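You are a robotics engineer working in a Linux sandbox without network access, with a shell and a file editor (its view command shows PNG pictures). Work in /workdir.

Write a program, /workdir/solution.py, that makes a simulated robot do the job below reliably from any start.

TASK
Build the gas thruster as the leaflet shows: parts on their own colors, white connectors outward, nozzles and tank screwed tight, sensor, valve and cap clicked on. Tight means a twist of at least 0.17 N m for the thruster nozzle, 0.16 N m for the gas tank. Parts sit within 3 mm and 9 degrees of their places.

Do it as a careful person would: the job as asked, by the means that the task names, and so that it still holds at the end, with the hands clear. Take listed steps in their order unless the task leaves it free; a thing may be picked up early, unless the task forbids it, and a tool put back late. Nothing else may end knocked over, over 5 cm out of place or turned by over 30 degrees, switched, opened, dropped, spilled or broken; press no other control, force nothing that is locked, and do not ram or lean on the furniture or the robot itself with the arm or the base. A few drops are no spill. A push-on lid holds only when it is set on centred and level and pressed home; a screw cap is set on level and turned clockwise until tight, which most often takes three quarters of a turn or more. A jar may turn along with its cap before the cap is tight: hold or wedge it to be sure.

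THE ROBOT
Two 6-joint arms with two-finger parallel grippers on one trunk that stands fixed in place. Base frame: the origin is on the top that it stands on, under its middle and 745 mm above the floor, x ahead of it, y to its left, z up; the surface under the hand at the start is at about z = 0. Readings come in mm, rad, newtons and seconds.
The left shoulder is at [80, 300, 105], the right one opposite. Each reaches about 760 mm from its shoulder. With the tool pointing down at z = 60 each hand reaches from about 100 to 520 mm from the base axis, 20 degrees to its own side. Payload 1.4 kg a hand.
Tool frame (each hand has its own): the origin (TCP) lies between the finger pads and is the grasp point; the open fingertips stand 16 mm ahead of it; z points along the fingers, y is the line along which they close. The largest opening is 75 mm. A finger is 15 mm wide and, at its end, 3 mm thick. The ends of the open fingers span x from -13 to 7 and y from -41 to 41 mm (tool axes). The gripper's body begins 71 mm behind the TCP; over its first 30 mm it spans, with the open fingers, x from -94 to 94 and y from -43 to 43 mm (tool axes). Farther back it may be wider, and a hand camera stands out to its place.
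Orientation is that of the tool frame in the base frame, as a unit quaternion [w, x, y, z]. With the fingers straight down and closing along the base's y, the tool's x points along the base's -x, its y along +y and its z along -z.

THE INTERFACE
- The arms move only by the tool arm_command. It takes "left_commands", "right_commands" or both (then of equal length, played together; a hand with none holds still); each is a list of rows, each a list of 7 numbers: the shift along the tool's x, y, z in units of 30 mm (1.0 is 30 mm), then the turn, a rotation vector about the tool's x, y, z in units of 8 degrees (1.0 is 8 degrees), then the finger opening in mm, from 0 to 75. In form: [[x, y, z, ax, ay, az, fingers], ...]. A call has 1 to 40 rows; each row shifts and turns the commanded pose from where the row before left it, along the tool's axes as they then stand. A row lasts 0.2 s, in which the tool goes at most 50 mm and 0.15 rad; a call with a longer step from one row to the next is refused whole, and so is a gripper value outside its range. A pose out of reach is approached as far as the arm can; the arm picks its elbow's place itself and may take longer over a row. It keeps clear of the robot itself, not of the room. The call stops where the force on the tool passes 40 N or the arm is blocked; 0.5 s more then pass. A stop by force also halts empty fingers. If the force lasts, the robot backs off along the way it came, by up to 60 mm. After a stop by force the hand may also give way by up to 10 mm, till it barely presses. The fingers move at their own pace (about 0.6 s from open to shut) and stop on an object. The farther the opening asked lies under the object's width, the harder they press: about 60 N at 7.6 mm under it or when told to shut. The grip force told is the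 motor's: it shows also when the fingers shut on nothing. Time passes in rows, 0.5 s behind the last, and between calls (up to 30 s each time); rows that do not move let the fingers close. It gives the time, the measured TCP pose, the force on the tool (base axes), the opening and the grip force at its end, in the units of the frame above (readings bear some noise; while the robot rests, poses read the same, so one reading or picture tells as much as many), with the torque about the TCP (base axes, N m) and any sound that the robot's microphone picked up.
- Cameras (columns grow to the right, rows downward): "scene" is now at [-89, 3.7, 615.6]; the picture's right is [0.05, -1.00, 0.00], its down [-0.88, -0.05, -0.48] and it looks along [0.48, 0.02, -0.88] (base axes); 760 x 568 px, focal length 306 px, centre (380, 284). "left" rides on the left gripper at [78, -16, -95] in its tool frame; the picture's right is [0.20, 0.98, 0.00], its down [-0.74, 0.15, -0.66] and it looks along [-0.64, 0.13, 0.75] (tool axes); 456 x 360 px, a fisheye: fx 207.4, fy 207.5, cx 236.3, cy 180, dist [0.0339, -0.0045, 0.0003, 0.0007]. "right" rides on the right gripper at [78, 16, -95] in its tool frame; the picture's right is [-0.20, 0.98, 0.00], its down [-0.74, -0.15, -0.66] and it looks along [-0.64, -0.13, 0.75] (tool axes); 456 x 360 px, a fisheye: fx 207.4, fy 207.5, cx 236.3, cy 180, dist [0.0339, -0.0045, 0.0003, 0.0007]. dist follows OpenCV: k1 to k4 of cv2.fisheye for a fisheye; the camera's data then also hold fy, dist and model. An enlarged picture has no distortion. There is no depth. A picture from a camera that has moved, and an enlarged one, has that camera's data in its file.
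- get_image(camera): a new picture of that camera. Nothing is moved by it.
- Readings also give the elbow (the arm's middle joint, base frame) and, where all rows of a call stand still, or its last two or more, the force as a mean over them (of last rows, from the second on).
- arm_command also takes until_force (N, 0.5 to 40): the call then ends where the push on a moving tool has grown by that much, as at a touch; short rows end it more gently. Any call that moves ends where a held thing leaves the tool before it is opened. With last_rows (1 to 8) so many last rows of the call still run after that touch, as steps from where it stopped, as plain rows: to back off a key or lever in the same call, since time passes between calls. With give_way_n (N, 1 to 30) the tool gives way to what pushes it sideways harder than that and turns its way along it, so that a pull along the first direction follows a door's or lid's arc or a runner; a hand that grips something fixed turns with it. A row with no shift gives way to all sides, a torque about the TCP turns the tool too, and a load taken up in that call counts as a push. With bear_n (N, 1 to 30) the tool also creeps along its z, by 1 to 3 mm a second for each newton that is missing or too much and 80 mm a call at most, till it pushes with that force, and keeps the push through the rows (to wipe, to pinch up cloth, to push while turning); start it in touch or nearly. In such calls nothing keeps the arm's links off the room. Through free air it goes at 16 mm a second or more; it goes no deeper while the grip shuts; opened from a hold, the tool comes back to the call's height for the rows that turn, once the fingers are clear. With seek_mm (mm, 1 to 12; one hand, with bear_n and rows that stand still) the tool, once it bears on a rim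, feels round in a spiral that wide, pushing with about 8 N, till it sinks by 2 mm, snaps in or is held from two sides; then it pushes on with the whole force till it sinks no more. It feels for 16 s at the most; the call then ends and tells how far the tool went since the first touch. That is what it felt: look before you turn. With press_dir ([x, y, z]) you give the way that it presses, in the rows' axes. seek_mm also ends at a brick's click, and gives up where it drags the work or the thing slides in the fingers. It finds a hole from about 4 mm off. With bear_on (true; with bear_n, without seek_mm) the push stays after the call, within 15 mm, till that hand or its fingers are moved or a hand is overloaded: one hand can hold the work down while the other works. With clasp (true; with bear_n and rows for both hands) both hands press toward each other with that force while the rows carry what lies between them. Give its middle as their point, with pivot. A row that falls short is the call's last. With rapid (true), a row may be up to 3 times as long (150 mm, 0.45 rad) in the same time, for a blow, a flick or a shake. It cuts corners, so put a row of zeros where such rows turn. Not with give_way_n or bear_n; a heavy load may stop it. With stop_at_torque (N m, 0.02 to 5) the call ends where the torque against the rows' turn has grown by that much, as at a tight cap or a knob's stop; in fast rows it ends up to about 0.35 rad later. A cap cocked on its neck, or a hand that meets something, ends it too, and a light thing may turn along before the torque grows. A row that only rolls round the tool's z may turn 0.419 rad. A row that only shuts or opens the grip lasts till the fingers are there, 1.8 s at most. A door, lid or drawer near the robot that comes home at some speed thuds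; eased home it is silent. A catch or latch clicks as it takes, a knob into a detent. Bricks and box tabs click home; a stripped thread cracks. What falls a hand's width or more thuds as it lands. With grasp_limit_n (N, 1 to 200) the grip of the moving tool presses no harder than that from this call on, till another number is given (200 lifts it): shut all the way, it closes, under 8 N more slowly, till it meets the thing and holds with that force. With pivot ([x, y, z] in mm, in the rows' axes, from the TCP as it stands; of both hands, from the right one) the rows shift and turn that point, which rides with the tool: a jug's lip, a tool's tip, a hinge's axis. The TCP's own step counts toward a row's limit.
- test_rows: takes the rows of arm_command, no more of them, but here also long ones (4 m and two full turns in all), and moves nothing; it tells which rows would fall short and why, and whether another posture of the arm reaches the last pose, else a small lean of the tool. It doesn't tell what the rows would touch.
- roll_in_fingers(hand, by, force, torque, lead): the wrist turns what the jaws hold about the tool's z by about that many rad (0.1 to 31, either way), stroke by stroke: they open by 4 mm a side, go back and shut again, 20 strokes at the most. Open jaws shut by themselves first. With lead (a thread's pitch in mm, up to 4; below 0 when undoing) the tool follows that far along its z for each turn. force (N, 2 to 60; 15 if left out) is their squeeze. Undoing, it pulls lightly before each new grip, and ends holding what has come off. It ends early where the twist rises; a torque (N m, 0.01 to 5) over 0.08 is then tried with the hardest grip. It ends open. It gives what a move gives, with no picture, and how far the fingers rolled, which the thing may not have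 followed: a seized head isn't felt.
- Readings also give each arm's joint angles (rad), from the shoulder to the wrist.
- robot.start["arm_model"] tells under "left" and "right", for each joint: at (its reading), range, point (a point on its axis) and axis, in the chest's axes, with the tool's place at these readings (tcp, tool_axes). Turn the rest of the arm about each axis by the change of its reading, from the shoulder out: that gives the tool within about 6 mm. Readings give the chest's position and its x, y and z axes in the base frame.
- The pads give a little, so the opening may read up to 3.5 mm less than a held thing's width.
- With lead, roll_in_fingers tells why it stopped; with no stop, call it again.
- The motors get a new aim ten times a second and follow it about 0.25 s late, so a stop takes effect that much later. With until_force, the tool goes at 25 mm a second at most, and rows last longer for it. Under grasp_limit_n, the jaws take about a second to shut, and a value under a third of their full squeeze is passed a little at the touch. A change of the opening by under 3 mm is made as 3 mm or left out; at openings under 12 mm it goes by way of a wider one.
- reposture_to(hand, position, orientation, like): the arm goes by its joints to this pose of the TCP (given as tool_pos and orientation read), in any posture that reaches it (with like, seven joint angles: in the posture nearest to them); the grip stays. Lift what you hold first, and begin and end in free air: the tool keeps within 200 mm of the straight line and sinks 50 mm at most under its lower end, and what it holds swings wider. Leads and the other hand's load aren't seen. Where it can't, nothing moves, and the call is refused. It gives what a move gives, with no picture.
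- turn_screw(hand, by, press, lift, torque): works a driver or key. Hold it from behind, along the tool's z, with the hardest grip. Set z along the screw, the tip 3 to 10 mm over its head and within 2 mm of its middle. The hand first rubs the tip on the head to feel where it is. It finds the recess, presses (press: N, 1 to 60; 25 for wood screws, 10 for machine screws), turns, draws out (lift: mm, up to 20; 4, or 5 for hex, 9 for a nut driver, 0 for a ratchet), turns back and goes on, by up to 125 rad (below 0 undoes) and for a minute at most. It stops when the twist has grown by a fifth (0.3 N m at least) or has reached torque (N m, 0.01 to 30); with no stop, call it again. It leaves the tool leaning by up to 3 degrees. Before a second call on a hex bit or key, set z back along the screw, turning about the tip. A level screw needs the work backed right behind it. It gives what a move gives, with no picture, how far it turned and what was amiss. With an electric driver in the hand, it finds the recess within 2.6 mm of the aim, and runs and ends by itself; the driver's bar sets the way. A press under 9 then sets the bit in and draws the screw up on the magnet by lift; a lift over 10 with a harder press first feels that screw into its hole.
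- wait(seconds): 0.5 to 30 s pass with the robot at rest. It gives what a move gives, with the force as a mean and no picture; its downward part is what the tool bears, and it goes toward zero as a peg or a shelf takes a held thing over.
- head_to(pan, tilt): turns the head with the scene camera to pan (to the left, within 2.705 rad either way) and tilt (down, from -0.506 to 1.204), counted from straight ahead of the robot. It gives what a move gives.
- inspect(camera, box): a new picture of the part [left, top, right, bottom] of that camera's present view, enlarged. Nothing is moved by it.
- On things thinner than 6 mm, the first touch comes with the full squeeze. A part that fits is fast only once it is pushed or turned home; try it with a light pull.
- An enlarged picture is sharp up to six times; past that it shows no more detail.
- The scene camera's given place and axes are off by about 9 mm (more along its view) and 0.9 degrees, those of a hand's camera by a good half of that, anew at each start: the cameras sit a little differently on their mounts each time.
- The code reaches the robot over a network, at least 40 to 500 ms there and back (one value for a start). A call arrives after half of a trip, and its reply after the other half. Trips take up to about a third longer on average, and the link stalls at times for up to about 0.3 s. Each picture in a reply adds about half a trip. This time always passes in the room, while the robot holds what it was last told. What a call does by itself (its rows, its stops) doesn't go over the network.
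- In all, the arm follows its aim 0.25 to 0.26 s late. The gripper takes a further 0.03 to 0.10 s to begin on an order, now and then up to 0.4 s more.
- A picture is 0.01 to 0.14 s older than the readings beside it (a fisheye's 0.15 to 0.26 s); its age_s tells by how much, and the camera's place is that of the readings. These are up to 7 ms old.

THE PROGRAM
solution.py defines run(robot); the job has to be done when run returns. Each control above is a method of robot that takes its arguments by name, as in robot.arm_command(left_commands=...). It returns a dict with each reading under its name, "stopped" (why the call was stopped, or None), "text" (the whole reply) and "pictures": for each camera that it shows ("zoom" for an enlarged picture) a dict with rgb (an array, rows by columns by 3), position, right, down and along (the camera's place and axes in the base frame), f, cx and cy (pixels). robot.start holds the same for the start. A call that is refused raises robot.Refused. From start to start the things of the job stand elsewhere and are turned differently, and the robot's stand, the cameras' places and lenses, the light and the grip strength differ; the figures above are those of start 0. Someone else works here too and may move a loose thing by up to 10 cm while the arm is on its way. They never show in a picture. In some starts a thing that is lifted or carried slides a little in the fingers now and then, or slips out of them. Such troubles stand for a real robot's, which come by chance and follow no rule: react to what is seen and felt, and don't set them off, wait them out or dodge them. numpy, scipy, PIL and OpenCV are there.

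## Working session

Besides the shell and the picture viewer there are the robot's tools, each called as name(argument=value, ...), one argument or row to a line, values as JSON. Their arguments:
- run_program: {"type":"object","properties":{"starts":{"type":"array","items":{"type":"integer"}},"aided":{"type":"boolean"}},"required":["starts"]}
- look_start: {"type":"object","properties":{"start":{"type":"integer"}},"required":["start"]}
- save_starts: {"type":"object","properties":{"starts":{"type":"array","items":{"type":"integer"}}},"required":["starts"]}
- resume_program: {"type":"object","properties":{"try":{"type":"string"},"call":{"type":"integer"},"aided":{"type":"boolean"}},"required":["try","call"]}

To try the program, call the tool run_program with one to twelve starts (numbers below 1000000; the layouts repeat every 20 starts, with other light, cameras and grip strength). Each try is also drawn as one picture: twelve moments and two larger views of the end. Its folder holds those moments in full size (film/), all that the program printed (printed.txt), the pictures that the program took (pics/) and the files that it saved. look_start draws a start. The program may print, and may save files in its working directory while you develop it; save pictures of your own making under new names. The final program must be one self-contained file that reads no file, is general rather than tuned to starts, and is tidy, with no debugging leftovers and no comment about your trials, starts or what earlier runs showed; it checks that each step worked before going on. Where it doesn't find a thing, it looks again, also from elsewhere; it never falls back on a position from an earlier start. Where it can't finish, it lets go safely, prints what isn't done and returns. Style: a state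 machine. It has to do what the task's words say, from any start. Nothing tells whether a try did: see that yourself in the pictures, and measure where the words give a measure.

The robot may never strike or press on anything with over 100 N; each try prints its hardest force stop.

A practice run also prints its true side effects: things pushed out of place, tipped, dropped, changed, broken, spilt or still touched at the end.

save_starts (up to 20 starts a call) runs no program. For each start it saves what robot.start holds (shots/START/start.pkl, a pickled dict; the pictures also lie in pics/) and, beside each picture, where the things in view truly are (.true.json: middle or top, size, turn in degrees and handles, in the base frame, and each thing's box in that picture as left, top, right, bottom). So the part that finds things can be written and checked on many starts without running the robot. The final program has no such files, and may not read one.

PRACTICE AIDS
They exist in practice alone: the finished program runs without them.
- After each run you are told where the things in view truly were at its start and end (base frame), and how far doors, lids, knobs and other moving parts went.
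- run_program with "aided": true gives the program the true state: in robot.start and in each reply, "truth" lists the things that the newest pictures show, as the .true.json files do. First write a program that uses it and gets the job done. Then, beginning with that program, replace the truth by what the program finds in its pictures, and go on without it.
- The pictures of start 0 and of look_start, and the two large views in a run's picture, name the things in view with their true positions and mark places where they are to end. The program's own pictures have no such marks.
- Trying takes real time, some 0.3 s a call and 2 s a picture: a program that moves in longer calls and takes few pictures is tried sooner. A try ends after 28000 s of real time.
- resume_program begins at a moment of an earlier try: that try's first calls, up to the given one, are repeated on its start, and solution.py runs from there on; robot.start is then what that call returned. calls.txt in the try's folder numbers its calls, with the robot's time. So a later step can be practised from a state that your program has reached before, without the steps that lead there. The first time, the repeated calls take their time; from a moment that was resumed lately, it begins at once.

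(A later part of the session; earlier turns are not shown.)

```bash
cd /workdir && cat src/80_planning.py src/85_handling.py
```

```text
# ---------------------------------------------------------------- planning

TOOL_DOWN = pose(matrix=np.diag([-1.0, 1.0, -1.0]))
SPINS = 24  # ways round a round part that are tried
TILT_STEP = 9
TRANSIT = np.array([0.0, -0.1, 1.6, 1.05, math.pi / 2, 0.0])
PARKED = np.array([0.0, -0.72, 2.0, 1.4, math.pi / 2, 0.0])
STROKE_COST = 5.0  # the most that a pose within a screwing stroke may cost
LEG_COST = 5.0  # of setting a part down and taking it anew


@dataclass(frozen=True)
class Grasp:
    """The tool at a part. Angles are in degrees; with a tilt above 0 the camera sinks."""
    kind: Kind
    level: float
    depth: float
    tilt: int
    spin: int
    slant: int = 0  # by so much the closing fingers turn a coil

    @property
    def across(self):
        """Whether the fingers close on a coil's connector."""
        return not self.kind.round and self.spin % 180 != 0

    @property
    def width(self):
        return 33 if self.across else self.kind.width

    @property
    def opening(self):
        return self.width + 12 + abs(self.slant) // 4

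    @property
    def point(self):
        return np.array([4.5 * self.across, 0, self.level])

    def frame(self):
        return (upright(*self.point, math.radians(self.spin + self.slant)) @ TOOL_DOWN
                @ pose(matrix=rotation((0, -math.radians(self.tilt), 0))) @ pose((0, 0, -self.depth)))

    def family(self, lean=0):
        """Grasps of one family hold a part alike."""
        return self.level, self.depth, (self.tilt + lean) % 360, 0 if self.kind.round else self.spin


@functools.cache
def grasps_for(kind, purpose):
    """The grasps with which to "take", "set" down or "fit" a kind of part."""
    spins = range(0, 360, 360 // SPINS if kind.round else 90)
    if purpose == "fit":
        choices = kind.levels[:1 if kind.round else 2], [PADS], range(-36, 46, TILT_STEP), spins
    else:
        slants = (0, -20, 20) if purpose == "take" and not kind.round else (0,)
        choices = kind.levels, [PADS, TIPS], range(-180, 180, TILT_STEP), spins, slants
    return [Grasp(kind, *choice) for choice in itertools.product(*choices)]


@dataclass
class Hold:
    """An arm's way to hold a part at a place."""
    arm: Arm
    grasp: Grasp
    place: np.ndarray
    way: np.ndarray  # the shift that takes the fingers clear
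    cost: float
    seat: Seat = None
    stroke: float = 0.0  # how far the part can be turned clockwise from there

    @property
    def tool(self):
        return self.place @ self.grasp.frame

    @property
    def opening(self):
        return self.grasp.opening - (4 if self.seat else 0)


def find_holds(world, kind, place, purpose, part=None, seat=None):
    """The best hold of each arm and family at a place, which may be that of a part or a seat."""
    grasps = grasps_for(kind, purpose)
    tools = place @ np.array([grasp.frame for grasp in grasps])
    openings = np.array([grasp.opening - (4 if seat else 0) for grasp in grasps])
    usable = (np.abs(tools[:, 2, 1]) < 0.12) & (tools[:, 2, 2] < -0.5)
    top = carry(place, (0, 0, kind.height / 2))[2] + max(kind.height, kind.width) / 2
    ways = 8 * UP - tools[:, :3, 2] * np.minimum(top - tools[:, 2, 3:] + 26, 70)
    if seat:
        ways[:] = max(seat.entry, kind.height - kind.levels[0] + 22) * UP
    tilts, holds = np.degrees(np.arccos(np.clip(-tools[:, 2, 2], -1, 1))), {}
    for arm in world.rig.arms:
        if np.linalg.norm(place[:3, 3] - arm.chain.foot) > 790:
            continue
        costs, obstacles = np.full(len(grasps), np.inf), world.obstacles(arm, [part])
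        for opening in set(openings[usable]):
            group = usable & (openings == opening)
            costs[group] = rate_ways(arm, tools[group], ways[group], opening, obstacles)
        for index in np.flatnonzero(np.isfinite(costs)):
            grasp, stroke = grasps[index], 0
            cost = costs[index] + (tilts[index] / (12 if seat else 30)) ** 1.5 + 2 * grasp.across
            cost += 0.5 * (grasp.level != kind.levels[0]) + 2 * (grasp.depth != PADS) + 3 * (grasp.slant != 0)
            cost += 6 * sum(np.all(np.abs(difference(tools[index], snag)) < spread(12, 12)) for snag in world.snags)
            if seat and seat.pitch:
                ahead = costs[index - index % SPINS + (index - np.arange(1, 15)) % SPINS]
                stroke = int(np.argmin(np.append(ahead < STROKE_COST, False)))
                cost += 16 / stroke + np.mean(ahead[:stroke]) / 2 if stroke > 1 else np.inf
            key = (arm, grasp.family())
            if cost < (holds[key].cost if key in holds else np.inf):
                holds[key] = Hold(arm, grasp, place, ways[index], cost, seat, stroke * math.tau / SPINS)
    return holds


def rate_ways(arm, tools, ways, opening, obstacles):
    """What it costs to move the tool from each pose along its way; infinite where it cannot."""
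    costs, live = np.zeros(len(tools)), np.arange(len(tools))
    for part in (0, 1, 0.5):
        poses = tools[live].copy()
        poses[:, :3, 3] += part * ways[live]
        joints, room = arm.solve(poses)
        live, joints, room = live[room > 0.07], joints[room > 0.07], room[room > 0.07]
        if len(live) == 0:
            break
        gap = gaps(arm, joints, opening, obstacles)
        cost = 0.08 / room + 0.3 * np.maximum(1.1 - joints[:, 2], 0) / (joints[:, 2] - 0.2) * 4
        cost += 3 * np.exp(-np.maximum(gap[:, 1:], 0) / 5).sum(1) + 0.05 * joints[:, 5] ** 2
        costs[live] = np.maximum(costs[live], cost)
        live = live[gap.min(1) > 1.5]
    result = np.full(len(tools), np.inf)
    result[live] = costs[live]
    return result


def free_spots(world):
    """Clear spots on the table that suit the one arm, the other and both."""
    feet = np.array([arm.chain.foot for arm in world.rig.arms])
    points = np.array([(x, y, 10.0) for x in range(100, 640, 30) for y in range(-630, 640, 30)])
    points = points[world.covers(points, 0)]
    room = np.min([bulk.distance(points) for bulk in world.bulks()], 0)
    room = np.minimum(room, cKDTree(CELLS[~world.bare]).query(points)[0] + 15)
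    points, room = points[room > 50], room[room > 50]
    awkward = np.abs(np.linalg.norm(points[:, None] - feet, axis=-1) - 400) ** 2 / 300
    spots = []
    for scores in (np.minimum(room, 130) - part for part in (awkward.max(1), *awkward.T) for _ in range(2)):
        for spot in spots:
            scores[np.linalg.norm(points - spot, axis=1) < 90] = -np.inf
        if np.isfinite(scores).any():
            spots.append(points[np.argmax(scores)])
    return spots


@dataclass
class Leg:
    """A part's next journey: how it is taken, and how it is then fitted or set down."""
    part: Thing
    take: Hold
    leave: Hold
    cost: float = 0.0
    tries: int = 0  # at entering the seat
    snaps: int = 0  # how many had been heard before the last try
    spin: int = None  # the side from which the part counts as held

    def adopt(self, hold):
        """A round part is alike from all sides, so let it count as held from the side that a hold has."""
        if self.part.kind.round:
            turn = (self.take.grasp.spin if self.spin is None else self.spin) - hold.grasp.spin
            hold.arm.grip, self.spin = hold.arm.grip @ upright(0, 0, 0, math.radians(turn)), hold.grasp.spin


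def plan_leg(world, seats):
    """The first leg of the cheapest way to bring a part to one of these seats."""
    takes, onward = {}, {}
    for seat in seats:
        ends = onward.setdefault(seat.kind, {})
        for key, hold in find_holds(world, seat.kind, world.manifold.frame @ seat.home, "fit", seat=seat).items():
            ends[key] = min(ends.get(key, (np.inf,)), (hold.cost, hold), key=lambda end: end[0])
    for part in world.parts:
        if part.kind in onward and part.seat is None:
            takes[part] = find_holds(world, part.kind, part.frame, "take", part)

    def cheapest():
        legs = [Leg(part, hold, onward[part.kind][key][1], hold.cost + onward[part.kind][key][0])
                for part, holds in takes.items() for key, hold in holds.items() if key in onward[part.kind]]
        return min(legs, key=lambda leg: leg.cost, default=Leg(None, None, None, np.inf))

    for lying in (False, True):
        for kind, ends in onward.items():
            least = min((cost for cost, _ in ends.values()), default=np.inf)
            if cheapest().cost > least + LEG_COST + (30 if lying else 4):
                extend_by_stops(find_stops(world, kind, lying), ends)
    if cheapest().part is None:
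        raise Trouble(f"no way is found to bring a {seats[0].kind.name} to its place")
    return cheapest()


def plan_regrip(world, part, seat):
    """How to take hold again of a part that is on its seat."""
    holds = find_holds(world, part.kind, part.frame, "fit", part, seat)
    if not holds:
        raise Trouble(f"the {part.kind.name} cannot be gripped on its seat")
    hold = min(holds.values(), key=lambda one: one.cost)
    return Leg(part, hold, hold)


def plan_stop(world, leg):
    """Where to set down the part of a leg that cannot be gone on with."""
    key = leg.take.arm, leg.take.grasp.family()
    holds = [stop[key] for stop in find_stops(world, leg.part.kind, False) if key in stop]
    return min(holds, key=lambda hold: hold.cost, default=leg.take)


def find_stops(world, kind, lying):
    """For places where a part may be set down, maybe also on its side, the holds that it has there."""
    rests = [np.eye(4)] + lying * resting_poses(kind)[1:2 if kind.round else 3]
    return [find_holds(world, kind, upright(spot[0], spot[1], 0, yaw) @ rest, "set")
            for spot in free_spots(world) for rest in rests
            for yaw in np.arange(1 if kind.round and rest[2, 2] > 0.7 else 6) * math.tau / 6]


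def extend_by_stops(stops, onward):
    """Add the holds that lead on by way of setting the part down."""
    for _ in range(3):
        for holds in stops:
            rest = LEG_COST + min((hold.cost + onward[key][0] for key, hold in holds.items() if key in onward),
                                  default=np.inf)
            for hold, lean in itertools.product(holds.values(), (0, -TILT_STEP, TILT_STEP)):
                key, cost = (hold.arm, hold.grasp.family(lean)), hold.cost + rest + 3 * (lean != 0)
                if cost < onward.get(key, (np.inf,))[0]:
                    onward[key] = cost, hold


def rows_between(arm, first, last):
    """Postures from one to the other, close enough for a row each, easing in and out."""
    probes = first + np.linspace(0, 1, 9)[:, None] * (last - first)
    tools = arm.chain.forward(probes)[0]
    twists = np.array([difference(after, before) for before, after in zip(tools, tools[1:])])
    rows = 8 * max(np.linalg.norm(twists[:, :3], axis=1).max() / 38,
                   np.linalg.norm(twists[:, 3:], axis=1).max() / 0.135, 0.01)
    speeds = np.array([0.5, *np.ones(max(0, math.ceil(rows) - 1)), 0.5])
    return first + (np.cumsum(speeds) / speeds.sum())[:, None] * (last - first)


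def escapes(arm, joints):
    """Postures that lie higher and nearer to the arm's foot than this one."""
    tool = arm.forward(joints)[0]
    outward = unit((tool[:3, 3] - arm.chain.foot) * (1, 1, 0))
    poses = [nudged(tool, np.concatenate([rise * UP - back * outward, lean * np.cross(outward, UP)]))
             for rise, back, lean in ((30, 0, 0), (65, 0, 0), (105, 0, 0), (40, 30, 0.1), (75, 40, 0.25),
                                      (120, 20, 0.4), (110, 110, 0.1), (70, 150, -0.15), (60, -40, 0))]
    postures, room = arm.solve(poses)
    raised = [[joints[0], shoulder, *TRANSIT[2:5], joints[5]] for shoulder in (-0.1, -0.45)]
    return [joints, *postures[room > 0.05], *np.array(raised)]


def plan_path(world, arm, goal):
    """Postures, one a row, that take the arm and its load to the goal clear of everything."""
    obstacles, load = world.obstacles(arm), load_balls(arm)
    opening = max(arm.opening, arm.reading("finger_gap"))
    start = arm.joints
    ends = arm.forward(np.array([start, goal]))[0][:, :3, 3]
    end_gaps = gaps(arm, np.array([start, goal]), opening, obstacles, load)

    def is_free(first, last, margin):
        postures = rows_between(arm, first, last)
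        postures = np.vstack([postures, (postures + np.vstack([first, postures[:-1]])) / 2])
        away = np.linalg.norm(arm.forward(postures)[0][:, None, :3, 3] - ends, axis=-1)
        needed = np.minimum((end_gaps - 1.5 + away[..., None] / 8).min(1), margin)
        needed[:, 1] = np.minimum(needed[:, 1], 4)
        return (gaps(arm, postures, opening, obstacles, load) >= needed).all()

    for margin in (28, 18, 9):
        if is_free(start, goal, margin):
            return rows_between(arm, start, goal)
        outs = [way for way in escapes(arm, start) if is_free(start, way, margin)]
        ins = [way for way in escapes(arm, goal) if is_free(way, goal, margin)]
        routes = [[start, out, back, goal] for out in outs for back in ins]
        for route in sorted(routes, key=lambda stops: np.abs(np.diff(stops, axis=0)[:, :5]).sum()):
            if is_free(route[1], route[2], margin):
                return np.vstack([rows_between(arm, first, last) for first, last in zip(route, route[1:])
                                  if first is not last])
    raise Trouble(f"the {arm.name} arm finds no clear way")


def viewpoints(world, arm, count):
    """Postures, as unlike each other as may be, from which the hand's camera sees the manifold."""
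    centre = world.manifold.centre
    toward = centre - arm.chain.foot
    poses = []
    for turn, reach, tilt, lean, roll in itertools.product(
            (-0.6, -0.3, 0, 0.3, 0.6), (190, 260, 330, 400, 470), (0, 0.35, 0.7), (-0.3, 0, 0.3),
            (-1.5, -0.7, 0, 0.7, 1.5)):
        bearing = math.atan2(toward[1], toward[0]) + turn
        frame = upright(*(arm.chain.foot + reach * heading(bearing))[:2], 135, bearing) @ TOOL_DOWN
        poses.append(frame @ pose(matrix=rotation((0, -tilt, 0)) @ rotation((lean, 0, 0)) @ rotation((0, 0, roll))))
    poses = np.array(poses)
    cameras = poses @ arm.mount
    local = np.einsum("nij,ni->nj", cameras[:, :3, :3], centre - cameras[:, :3, 3])
    distance, pixels = np.linalg.norm(local, axis=1), arm.lens.project(local)
    rim = 207 * 75 / distance
    seen = (np.abs(pixels[:, 0] - 236) + rim < 170) & (pixels[:, 1] - rim > 20) & (pixels[:, 1] + rim < 205)
    seen &= world.covers(poses[:, :3, 3], 40)
    joints, room = arm.solve(poses[seen])
    joints, distance = joints[room > 0.1], distance[seen][room > 0.1]
    clear = gaps(arm, joints, arm.opening, world.obstacles(arm), horizon=40)
    clear = (clear[:, 2:].min(1) > 30) & (clear[:, 1] > 10)
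    joints, distance = joints[clear], distance[clear]
    joints = joints[distance < max(330, np.sort(distance)[:25].max())]
    chosen = [joints[np.argmin(distance[distance < max(330, np.sort(distance)[:25].max())])]]
    while len(chosen) < count:
        apart = np.linalg.norm((joints[:, None] - chosen) * (2, 1, 1, 1, 2, 0.7), axis=-1).min(1)
        chosen.append(joints[np.argmax(apart)])
    return [chosen[0], *sorted(chosen[1:], key=lambda posture: posture[5])]


# ---------------------------------------------------------------- handling

TOUCH = 3.0  # mm by which the aim lies under the tool when it bears lightly on something


def go(world, arm, posture):
    """Take the arm to a posture by a clear way."""
    arm.move(plan_path(world, arm, posture), rest=2)
    arm.aim_known = False
    if np.abs(arm.joints - posture).max() > 0.06:
        raise Trouble(f"the {arm.name} arm fell short")


def travel(world, arm, tool):
    joints, room = arm.solve([tool])
    if room[0] < 0:
        raise Trouble(f"the {arm.name} arm cannot reach that far")
    go(world, arm, joints[0])


def park(world, arm, swing=None):
    """Fold the arm up over its foot, turned outward by swing or about as it stands, if there is room."""
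    outward = np.sign(arm.chain.foot[1]) * arm.chain.axes[0, 2]
    swing = np.clip(outward * arm.joints[0], 0, 1.5) if swing is None else swing
    changes = np.linspace(-1, 1, 11)
    postures = PARKED + np.outer(outward * (swing + changes), np.eye(6)[0])
    room = gaps(arm, postures, arm.opening, world.obstacles(arm), load_balls(arm), 20)[:, 2:].min(1)
    posture = postures[np.argmax(room - 10 * np.abs(changes))]
    if np.abs(arm.joints - posture).max() > 0.06:
        go(world, arm, posture)


def vantages(world, thorough):
    """Bring the cameras to one viewpoint after another; yields the camera that is to look."""
    rig = world.rig
    yield rig.head
    pan, tilt = rig.robot.start["head pan, tilt"]
    near = rig.arms[int((world.manifold.centre[1] if world.manifold else pan) < 0)]
    views = [(0.0, 0.0, 0), (1.5, 0.0, 0), (-0.6, -0.6, 0), (0.7, 0.4, 0)]
    for own, other, turn in views + thorough * [(0.0, 0.0, 0.7), (0.0, 0.0, -0.7), (0.3, -0.3, 0)]:
        for arm in rig.arms:
            with contextlib.suppress(Trouble):
                park(world, arm, own if arm is near else other)
        rig.head.turn(pan + turn, tilt)
        yield rig.head
        yield from (arm for arm in rig.arms if thorough and arm.calibrated and not turn)


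def calibrate(world, arm):
    """Learn an arm's errors from looks at the manifold."""
    seen = 0
    for posture in viewpoints(world, arm, 8):
        try:
            go(world, arm, posture)
            check(world, arm, world.manifold, *((40, 4) if seen < 1 else (20, 2)))
            seen += 1
        except Trouble:
            continue
    if seen < 5:
        raise Lost(world.manifold, f"is not seen well by the {arm.name} hand")
    arm.calibrated = True


def seat_views(world, arm):
    """Yields where the hand is, and then at other viewpoints of the manifold."""
    yield
    for posture in viewpoints(world, arm, 4):
        go(world, arm, posture)
        yield


def close_on(arm, part, grasp):
    """Shut the fingers on a part; they square it and centre it between them."""
    arm.set_fingers(0)
    if not grasp.width - 5 < arm.reading("finger_gap") < grasp.width + 2:
        raise Lost(part, "did not come between the fingers")
    grip = inverse(arm.tool) @ part.frame @ pose(grasp.point)
    closing = grip[:3, :3] @ heading(math.radians(grasp.spin + 90))
    grip = nudged(grip, np.array([0, -grip[1, 3], 0, *np.cross(closing, (0, 1, 0))]))
    arm.load, arm.grip = part, grip @ pose(-grasp.point)


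def take(world, part, hold):
    """Go to a part and grip it."""
    arm = hold.arm
    arm.opening = hold.opening
    travel(world, arm, shifted(hold.tool, hold.way))
    check(world, arm, world.manifold if hold.seat else part)
    if not hold.seat and np.linalg.norm(difference(part.frame, hold.place)[3:]) > 0.4:
        raise Trouble(f"the {part.kind.name} lies another way than it seemed")
    tool = part.frame @ hold.grasp.frame
    if arm.distance(shifted(tool, hold.way)) > 3:
        arm.slide(shifted(tool, hold.way))
    arm.slide(shifted(tool, 0.3 * hold.way))
    arm.slide(tool, 4.0)
    arm.settle(tool)
    if arm.distance(tool) > 4:
        raise Lost(part, "or something by it is in the way of the fingers")
    close_on(arm, part, hold.grasp)


def lift(world, arm, way):
    """Raise the load from the table: straight up, or the way that the hand came if that is clearer."""
    tool, obstacles = arm.tool, world.obstacles(arm)

    def clearance(shift):
        joints, room = arm.solve([shifted(tool, part * shift) for part in (0.3, 0.6, 1)])
        return gaps(arm, joints, arm.reading("finger_gap"), obstacles, load_balls(arm), 12)[:, 1:].min() \
            if room.min() > 0.04 else -np.inf

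    way = max(50 * UP, 30 * UP + way / 2, way, key=clearance)
    arm.slide(shifted(tool, 8 * UP), 4.0)
    arm.slide(shifted(tool, way), 10.0, rest=2)


def let_go(arm, opening):
    """Stop bearing on the load and open the fingers."""
    arm.take_aim()
    arm.load = None
    arm.set_fingers(opening)


def withdraw(arm):
    """Draw the hand back from whatever is near its fingers, as far as the arm can."""
    tool = arm.tool
    for way in (-50 * tool[:3, 2] + 15 * UP, -30 * tool[:3, 2]):
        if tool[2, 3] < 150 and arm.solve([shifted(tool, way)])[1][0] > 0.02:
            return arm.slide(shifted(tool, way))


def foot_offset(arm, target):
    """Where the load's foot is, from where it would be with the tool at the target."""
    return ((arm.tool - target) @ arm.grip)[:3, 3]


def sink(arm, target, bottom, first=11):
    """Lower the load straight down until it rests, or to bottom; gives its height over the target."""
    for step in itertools.chain([first], itertools.repeat(11, 8)):
        aimed = foot_offset(arm, target)[2] + arm.lead[2]
        drop = min(step, aimed - bottom)
        if drop < 0.5:
            break
        arm.nudge(*[np.array([0, 0, -part, 0, 0, 0]) for part in np.linspace(0, drop, math.ceil(drop / 3) + 1)[1:]])
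        if arm.lead[2] < -TOUCH:
            break
    return foot_offset(arm, target)[2]


def set_down(world, hold):
    """Stand or lay the load on the table at a hold's place."""
    arm, part = hold.arm, hold.arm.load
    lowest = carry(hold.tool @ arm.grip, part_balls(part.kind)[:, :3])[:, 2].min() - 2
    tool = shifted(hold.tool, -lowest * UP)
    travel(world, arm, shifted(tool, hold.way))
    arm.slide(shifted(tool, 5 * UP), 6.0)
    sink(arm, tool, -9)
    shift = (arm.tool @ arm.grip - hold.place)[:3, 3] * (1, 1, 0)
    let_go(arm, hold.opening)
    part.put(shifted(hold.place, shift), 3.0)
    arm.slide(shifted(arm.tool, hold.way), rest=2)
    check(world, arm, part)
```

```bash
cd /workdir && cat src/50_robot.py src/60_world.py
```

```text
# ---------------------------------------------------------------- the robot

DEAD_BAND = np.array([2.0, 3.5, 3.0, 3.0, 3.5, 3.5]) / 1000  # rad by which a joint trails its aim
STIFFNESS = np.array([80.0, 80.0, 80.0, 10.0, 10.0, 10.0])  # N m per rad that it lags
READING_NOISE, JOINT_NOISE = spread(0.1, 0.06), 0.0005


class Trouble(Exception):
    """A step did not go as it should."""


class Lost(Trouble):
    """A thing is not where it was believed to be."""

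    def __init__(self, thing, how="is not where it was"):
        super().__init__(f"the {thing.kind.name} {how}")
        self.thing = thing


class Rig:
    """The robot's calls, its newest readings and what is believed of its errors."""

    def __init__(self, robot):
        self.robot, self.readings, self.belief = robot, robot.start, Belief()
        self.snaps = 0  # how many have been heard
        self.head = Head(self)
        self.arms = [Arm(self, "left"), Arm(self, "right")]

    def call(self, name, **arguments):
        try:
            reply = getattr(self.robot, name)(**arguments)
        except self.robot.Refused as refusal:
            raise Trouble(f"{name} was refused: {refusal}") from refusal
        if "left_tool_pos" in reply:
            self.readings = reply
        self.snaps += "snap" in str(reply.get("heard"))
        return reply


class Camera:
    """A camera whose true place follows from the told one and from its errors in the belief."""

    def __init__(self, rig, name):
        self.rig, self.name = rig, name
        data = rig.robot.start["pictures"][name]
        self.lens, self.limits = Lens(data), np.array(data["rgb"].shape[1::-1])

    @property
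    def errors(self):
        return self.rig.belief[self]

    def develop(self, data):
        picture = Picture(data)
        picture.camera, picture.locate = self, self.locator(picture.frame)
        picture.frame = picture.locate(self.errors)
        return picture

    def whole(self):
        return self.develop(self.rig.call("get_image", camera=self.name)["pictures"][self.name])

    def zoom(self, pixel, half):
        """An enlarged picture round a pixel; half is half its height in pixels of the plain view."""
        limits = self.limits
        half = np.minimum(max(half, np.max(limits / self.aspect) / 12) * self.aspect, limits / 2)
        pixel = np.clip(pixel, half, limits - half)
        corners = [int(round(value)) for value in (*(pixel - half), *(pixel + half))]
        return self.develop(self.rig.call("inspect", camera=self.name, box=corners)["pictures"]["zoom"])

    def look(self, point, radius):
        """An enlarged picture of a ball in the room."""
        local = carry(inverse(self.view), point)
        rim = local + radius * np.array([heading(angle) for angle in np.arange(8) * math.tau / 8])
        pixels = self.lens.project(rim)
        return self.zoom(self.lens.project(local), np.max(np.ptp(pixels, axis=0) / self.aspect) / 2)


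class Head(Camera):
    aspect = np.array([4 / 3, 1])

    def __init__(self, rig):
        super().__init__(rig, "scene")
        self.told = camera_frame(rig.robot.start["pictures"]["scene"])
        rig.belief.reset(self, np.zeros(6), spread((6, 6, 10), 0.8))

    @property
    def view(self):
        return self.locator(self.told)(self.errors)

    def turn(self, pan, tilt):
        if abs(self.rig.readings["head pan, tilt"][0] - pan) > 0.05:
            self.rig.call("head_to", pan=float(pan), tilt=float(tilt))
            self.whole()

    def locator(self, told):
        self.told = told
        return lambda errors: told @ nudged(np.eye(4), errors)


class Arm(Camera):
    """One arm with its hand and camera. Joints are as they are read; poses are the true ones."""
    aspect = np.ones(2)

    def __init__(self, rig, name):
        super().__init__(rig, name)
        self.chain = Chain(rig.robot.start, name)
        self.mount = inverse(self.told_tool) @ camera_frame(rig.robot.start["pictures"][name])
        rig.belief.reset(self, ARM_ERRORS, ARM_DEVIATION)
        self.aim, self.aim_known, self.calibrated = self.joints, False, False
        self.opening, self.load, self.grip = 75.0, None, None  # grip: the load's pose in the tool

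    def reading(self, name):
        return self.rig.readings[f"{self.name}_{name}"]

    @property
    def told_tool(self):
        w, x, y, z = self.reading("orientation")
        return pose(self.reading("tool_pos"), Rotation.from_quat([x, y, z, w]).as_matrix())

    @property
    def joints(self):
        return self.refined(self.told_tool)

    def refined(self, told_tool):
        """The joint readings, made finer with a told pose of the tool."""
        rough = np.array(self.reading("joint angles"))[JOINTS]
        tool, points, axes = self.chain.forward(rough)
        gains = np.hstack([np.cross(axes, tool[:3, 3] - points), axes]) / READING_NOISE
        error = difference(told_tool, tool) / READING_NOISE
        return rough + np.linalg.solve(gains @ gains.T + np.eye(6) / JOINT_NOISE ** 2, gains @ error)

    @property
    def tool(self):
        return self.forward(self.joints)[0]

    @property
    def view(self):
        return self.tool @ self.true_mount(self.errors)

    def true_mount(self, errors):
        return self.mount @ nudged(np.eye(4), errors[MOUNT])

    def foot_error(self, errors):
        return nudged(pose(self.chain.foot), errors[FOOT]) @ pose(-self.chain.foot)

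    def locator(self, told):
        joints = self.refined(told @ inverse(self.mount))
        return lambda errors: self.forward(joints, errors)[0] @ self.true_mount(errors)

    def forward(self, joints, errors=None):
        """The tool's true pose and the joints' true points."""
        errors = self.errors if errors is None else errors
        tools, points, _ = self.chain.forward(joints + errors[OFFSETS] + errors[SAG] * self.chain.loads(joints))
        foot = self.foot_error(errors)
        return foot @ tools, carry(foot, points)

    def solve(self, targets):
        """Joints that put the tool truly at these poses, and their room (below 0: out of reach)."""
        errors = self.errors
        joints, miss = self.chain.solve(inverse(self.foot_error(errors)) @ np.asarray(targets))
        joints = joints - errors[OFFSETS]
        joints = joints - errors[SAG] * self.chain.loads(joints)
        return joints, np.where(miss < 0.5, self.chain.room(joints), -1.0)

    def blockers(self):
        """The parts of the hand that may hide things from a camera."""
        tool, gap = self.tool, self.reading("finger_gap")
        return [(BODY_SHAPE, tool)] + [(shape, tool @ pose((0, side * gap / 2, 0)))
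                                       for side, shape in FINGER_SHAPES.items()]

    def take_aim(self):
        """Command the pose that the tool has: the aim is then known, and the hand bears on nothing."""
        joints = self.joints
        try:
            self.rig.call("reposture_to", hand=self.name, position=list(self.reading("tool_pos")),
                          orientation=list(self.reading("orientation")),
                          like=list(self.reading("joint angles")))
            self.aim, self.aim_known = joints, True
        except Trouble:
            self.aim = self.joints

    def in_rows(self, postures):
        """The postures, with more put in where a step is too long for one row."""
        tools, result = self.chain.forward(postures)[0], [postures[0]]
        for index in range(1, len(postures)):
            twist = difference(tools[index], tools[index - 1])
            count = math.ceil(max(np.linalg.norm(twist[:3]) / 46, np.linalg.norm(twist[3:]) / 0.147, 1e-3))
            result.extend(np.linspace(postures[index - 1], postures[index], count + 1)[1:])
        return np.array(result)

    def follow(self, postures, rest=0):
        """Aim at the postures, one a row, and then rest for some rows; gives the last reply."""
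        if not self.aim_known:
            self.take_aim()
        postures = self.in_rows(np.vstack([self.aim, *postures]))
        postures = np.vstack([postures, np.repeat(postures[-1:], rest, 0)])
        tools = self.chain.forward(postures)[0]
        steps = [inverse(before) @ after for before, after in zip(tools, tools[1:])]
        rows = [[*(step[:3, 3] / 30).round(6).tolist(),
                 *(np.degrees(rotation_vector(step[:3, :3])) / 8).round(6).tolist(), float(self.opening)]
                for step in steps]
        for first in range(0, len(rows), 40):
            reply = self.rig.call("arm_command", **{f"{self.name}_commands": rows[first:first + 40]})
            self.aim = postures[min(first + 40, len(rows))]
            if reply["stopped"]:
                self.aim, self.aim_known = self.joints, False
                break
        if self.load and (self.reading("finger_gap") < 4 or "left the tool" in str(reply["stopped"])):
            raise Lost(self.load, "has left the fingers")
        return reply

    def move(self, postures, rest=0):
        """Follow the postures where nothing should stop the arm."""
        stopped = self.follow(postures, rest)["stopped"]
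        if stopped:
            raise Trouble(f"the {self.name} arm stopped: {stopped}")

    def trace(self, tools):
        """Postures that lead the tool through these poses, ahead of the joints' friction."""
        postures, room = self.solve(tools)
        if room.min() < 0:
            raise Trouble(f"the {self.name} arm cannot reach that far")
        before = np.vstack([self.joints, self.joints, postures[:-2]])[:len(postures)]
        return postures + DEAD_BAND * np.clip((postures - before) / 0.003, -1, 1)

    def slide(self, target, step=8.0, rest=0):
        """Go straight to a pose nearby, by so many mm a row."""
        tool = self.tool
        twist = difference(target, tool)
        count = math.ceil(max(np.linalg.norm(twist[:3]) / step, np.linalg.norm(twist[3:]) / 0.08, 1e-3))
        self.move(self.trace([nudged(tool, twist * (index + 1) / count) for index in range(count)]), rest)

    @property
    def gains(self):
        """The tool's twist per rad of each joint."""
        tool, points, axes = self.chain.forward(self.joints + self.errors[OFFSETS])
        return np.hstack([np.cross(axes, tool[:3, 3] - points), axes]).T

    @property
    def lead(self):
        """The twist from where the tool is to where it is aimed."""
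        return self.gains @ (self.aim - self.joints)

    def nudge(self, *twists):
        """Shift the aim by a small twist, or to each of several in turn."""
        self.move([self.aim + np.linalg.solve(self.gains, twist) for twist in twists])

    def settle(self, target, tolerance=0.8, tries=5):
        """Correct until the tool rests within the tolerance of the target."""
        for _ in range(tries):
            if self.distance(target) < tolerance:
                break
            self.nudge(CORRECTION * np.clip(difference(target, self.tool), -spread(3, 2), spread(3, 2)))

    def distance(self, target):
        twist = difference(target, self.tool)
        return max(np.linalg.norm(twist[:3]), 40 * np.linalg.norm(twist[3:]))

    def yielding(self, point, force, torque=0.0):
        """By how much the aim has to lead the joints to push down (N) and turn clockwise (N m) at a point."""
        moment = np.cross(point - self.tool[:3, 3], -force * UP) / 1000 - torque * UP
        torques = self.gains.T @ np.concatenate([-force * UP / 1000, moment])
        return torques * (1 / STIFFNESS + self.errors[SAG])

    def ease_to(self, aim, rest=0):
        """Shift the aim of a blocked arm in small steps; gives the reply."""
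        count = math.ceil(np.abs(aim - self.aim).max() / 0.02 + 1e-3)
        return self.follow(np.linspace(self.aim, aim, count + 1)[1:], rest)

    def set_fingers(self, opening):
        self.opening = opening
        self.follow([], rest=2)


CORRECTION = np.array([0.7, 0.7, 0.7, 0.4, 0.4, 0.4])  # the share of an error that a nudge takes back
# ---------------------------------------------------------------- the world

CELLS = grid(np.arange(-150, 900, 15), np.arange(-960, 961, 15), [0.0])  # of the table


class Thing:
    """The manifold, the leaflet or a part. A loose one has its x, y and yaw in the belief."""

    def __init__(self, world, kind, frame, deviation=40.0, merit=1.0):
        self.world, self.kind, self.merit = world, kind, merit
        self.put(frame, deviation)

    def put(self, frame, deviation):
        self.seat = None  # its pose on the manifold, once it sits there
        self.screwed = 0.0  # how far it has been turned down its thread
        level = frame[:3, 0] if abs(frame[2, 0]) < 0.7 else np.cross(frame[:3, 1], UP)
        place = [frame[0, 3], frame[1, 3], math.atan2(level[1], level[0])]
        self.rest = inverse(self.placed(place, np.eye(4))) @ frame
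        self.world.rig.belief.reset(self, place, self.deviation(deviation))

    @property
    def turns(self):
        """Whether it looks different when it is turned on the spot."""
        return not self.kind.round or (self.seat is None and abs(self.rest[2, 2]) < 0.7)

    def deviation(self, distance):
        return [distance, distance, distance / 40 if self.turns else 1e-6]

    def loosen(self, distance):
        self.world.rig.belief.loosen(self, self.deviation(distance))

    @property
    def doubt(self):
        """How far from where it is believed to be it is looked for."""
        return float(np.clip(6 + 2.5 * self.world.rig.belief.deviation(self)[:2].max(), 12, 30))

    def placed(self, place, rest):
        return upright(place[0], place[1], 0, place[2]) @ rest

    @property
    def holder(self):
        return next((arm for arm in self.world.rig.arms if arm.load is self), None)

    @property
    def frame(self):
        if self.holder:
            return self.holder.tool @ self.holder.grip
        if self.seat is not None:
            return self.world.manifold.frame @ self.seat
        return self.placed(self.world.rig.belief[self], self.rest)

    @property
    def centre(self):
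        return carry(self.frame, (0, 0, min(self.kind.height, 30 + self.kind.height / 4) / 2))


class World:
    """What is known of the things on the table."""

    def __init__(self, rig):
        self.rig, self.manifold, self.leaflet, self.parts = rig, None, None, []
        self.fixtures = [column(48, 0, 40, (-90, 0)), column(30, 0, 700, (-90, 0))]  # the head's pole
        self.bare = np.zeros(len(CELLS), bool)  # the cells in which nothing was seen
        self.seen = []  # points where parts have stood
        self.tumbled = set()  # kinds of which a part may have fallen over
        self.misses = []  # points where a part was not when the hand came for it
        self.snags = []  # poses of the tool with which something went wrong

    @property
    def things(self):
        return [thing for thing in (self.manifold, self.leaflet) if thing] + self.parts

    @property
    def loose_parts(self):
        return [part for part in self.parts if part.seat is None]

    def lacking(self, merit=0.0):
        """The kinds of which not all parts are known, with at least this merit."""
        return {kind for kind, count in KIT.items()
                if sum(part.kind is kind and part.merit > merit for part in self.parts) < count}

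    def forget(self, part):
        """Strike out a part that is not where it was; it may have fallen over."""
        self.misses.append(part.centre)
        self.tumbled.add(part.kind)
        self.parts.remove(part)

    def covers(self, points, margin):
        """Which points lie over the stretch of table between the arms and the kit, or within margin."""
        corners = [arm.chain.foot for arm in self.rig.arms] + self.seen + [thing.centre for thing in self.things]
        planes = ConvexHull(np.array(corners)[:, :2]).equations
        return (points[:, :2] @ planes[:, :2].T + planes[:, 2]).max(1) < margin

    def assembly(self):
        """The manifold with all that sits on it."""
        return Group([(MANIFOLD.shape, np.eye(4))]
                     + [(part.kind.shape, part.seat) for part in self.parts if part.seat is not None])

    def blockers(self, camera, point=None, size=0.0, ignoring=()):
        """What may hide something of that size at a point from a camera; with no point, anything."""
        eye, found = camera.view[:3, 3], []
        for thing in self.things:
            off = thing.centre - eye
            if point is not None:
                off = off - (point - eye) * np.clip(off @ (point - eye) / np.sum((point - eye) ** 2), 0, 1)
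            if thing not in ignoring and (point is None or np.linalg.norm(off) < 0.8 * (size + thing.kind.size) + 15):
                found.append((thing.kind.shape, thing.frame))
        for arm in self.rig.arms:
            found += arm.blockers() if arm is camera else [(Shape([Balls(limb_balls(arm))]), np.eye(4))]
        return found

    def blockers_of(self, camera, thing):
        together = [part for part in self.parts if part.seat is not None] if thing is self.manifold else []
        return self.blockers(camera, thing.centre, thing.kind.size, [thing, *together])

    def bulks(self, ignoring=()):
        return self.fixtures + [bulk.at(thing.frame) for thing in self.things for bulk in thing.kind.bulks
                                if thing not in ignoring and not thing.holder]

    def obstacles(self, arm, ignoring=()):
        bulks = self.bulks(ignoring)
        for other in self.rig.arms:
            if other is not arm:
                balls = arm_balls(other, *other.forward(other.joints[None]), other.opening)[0]
                bulks += [column(r + 32, z - r - 32, z + r + 32, (x, y)) for x, y, z, r in balls if r > 17]
                bulks.append(column(80, 0, 150, other.chain.foot[:2]))
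        return bulks

    def observe(self, picture, thing, found):
        """Take a sighting into the belief; gives the thing's pose as that picture has it."""
        seen = inverse(picture.frame) @ found.frame
        lever = np.eye(6)
        lever[:3, 3:] = -np.cross(np.eye(3), found.frame[:3, 3] - picture.eye)
        noise = np.linalg.inv(found.information + np.diag(spread(1e-4, 1)))
        noise += lever @ np.diag(spread(0.5, 0.12) ** 2) @ lever.T
        if thing is not self.manifold:
            sight = np.concatenate([found.frame[:3, 3] - picture.eye, np.zeros(3)])
            noise += np.outer(sight, sight) * 0.012 ** 2 + np.diag(spread(0.2, 2.5) ** 2)

        def residual(errors, place):
            return difference(picture.locate(errors) @ seen, thing.placed(place, thing.rest))

        if not self.rig.belief.update([picture.camera, thing], residual, noise):
            thing.loosen(40)
            if not self.rig.belief.update([picture.camera, thing], residual, noise, gate=45):
                return None
        picture.frame = picture.locate(picture.camera.errors)
        return picture.frame @ seen


def load_balls(arm):
    """Balls over what the hand holds, in the tool's frame."""
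    if arm.load is None:
        return None
    balls = part_balls(arm.load.kind)
    return np.hstack([carry(arm.grip, balls[:, :3]), balls[:, 3:]])


def arm_balls(arm, tools, points, opening, load=None):
    """For each posture, balls (x, y, z, radius) that fill the arm, its hand and a load's balls."""
    local = hand_balls(opening, arm.mount)
    local = local if load is None else np.vstack([load, local])
    centres = local[:, :3] @ tools[:, :3, :3].transpose(0, 2, 1) + tools[:, None, :3, 3]
    links = [(1, part, 40) for part in (0.3, 0.5, 0.75)] + [(2, part, 46) for part in (0, 0.25, 0.5, 0.75)]
    links += [(3, 0, 42), (3, 1, 42)]
    along = [points[:, joint] * (1 - part) + points[:, joint + 1] * part for joint, part, _ in links]
    centres = np.concatenate([np.stack(along, 1), centres], 1)
    radii = np.concatenate([[radius for *_, radius in links], local[:, 3]])
    return np.concatenate([centres, np.broadcast_to(radii[:, None], (*centres.shape[:2], 1))], 2)


def limb_balls(arm):
    """Balls that fill an arm as it stands, from its foot to its fingers."""
    tools, points = arm.forward(arm.joints[None])
    shoulder, elbow, *wrist = points[0, 1:]
    along = unit(wrist[0] - elbow)
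    crook = elbow + 14 * along + 58 * unit(np.cross(along, np.cross(elbow - shoulder, along)))
    corners = np.column_stack([[arm.chain.foot + 30 * UP, shoulder, elbow, crook, *wrist],
                               (38, 32, 40, 38, 30, 42, 36)])
    links = [np.linspace(first, last, 10) for first, last in zip(corners, corners[1:])]
    return np.vstack([*links, arm_balls(arm, tools, points, arm.reading("finger_gap"))[0, 9:]])


def gaps(arm, joints, opening, obstacles, load=None, horizon=30.0):
    """For each posture, the gaps to the table, to the arm itself and to each obstacle."""
    tools, points = arm.forward(joints)
    balls = arm_balls(arm, tools, points, opening, load)
    centres, radii = balls[..., :3], balls[0, :, 3]
    result = np.full((len(joints), 2 + len(obstacles)), horizon)
    result[:, 0] = (centres[..., 2] - np.where(radii > 2, radii, 0)).min(1)
    shoulder = np.broadcast_to(arm.chain.foot + [[0, 0, 35], [0, 0, 105]], (len(joints), 2, 3))
    own = np.concatenate([shoulder, centres[:, :7]], 1)
    large = np.flatnonzero(radii > 5)[9:]
    apart = np.linalg.norm(centres[:, large, None] - own[:, None], axis=-1) - radii[large, None]
    body = centres[:, -6] - arm.chain.foot
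    palm = (tools @ PALM.T)[:, :3].transpose(0, 2, 1) - TRUNK
    palm[..., 2] = np.maximum(palm[..., 2], 0)
    result[:, 1] = np.min([(apart - OWN_RADII).min((1, 2)), np.linalg.norm(palm, axis=-1).min(1) - 126,
                           corner_distance(np.hypot(body[:, 0], body[:, 1]) - 148, body[:, 2] - 270)], 0)
    middles = (centres.min(0) + centres.max(0)) / 2
    reaches = np.linalg.norm(centres - middles, axis=-1).max(0) + radii + horizon
    for index, bulk in enumerate(obstacles):
        near = bulk.distance(middles) < reaches
        if near.any():
            result[:, 2 + index] = (bulk.distance(centres[:, near]) - radii[near]).min(1)
    return np.minimum(result, horizon)


OWN_RADII = np.array([62, 63, 45, 42, 42, 46, 40, 35, 25])
PALM = np.array([[-38, 0, -54, 1], [17, 0, -76, 1]])  # points of the tool that the robot keeps off its trunk
TRUNK = np.array([-45, 0, 107])
```

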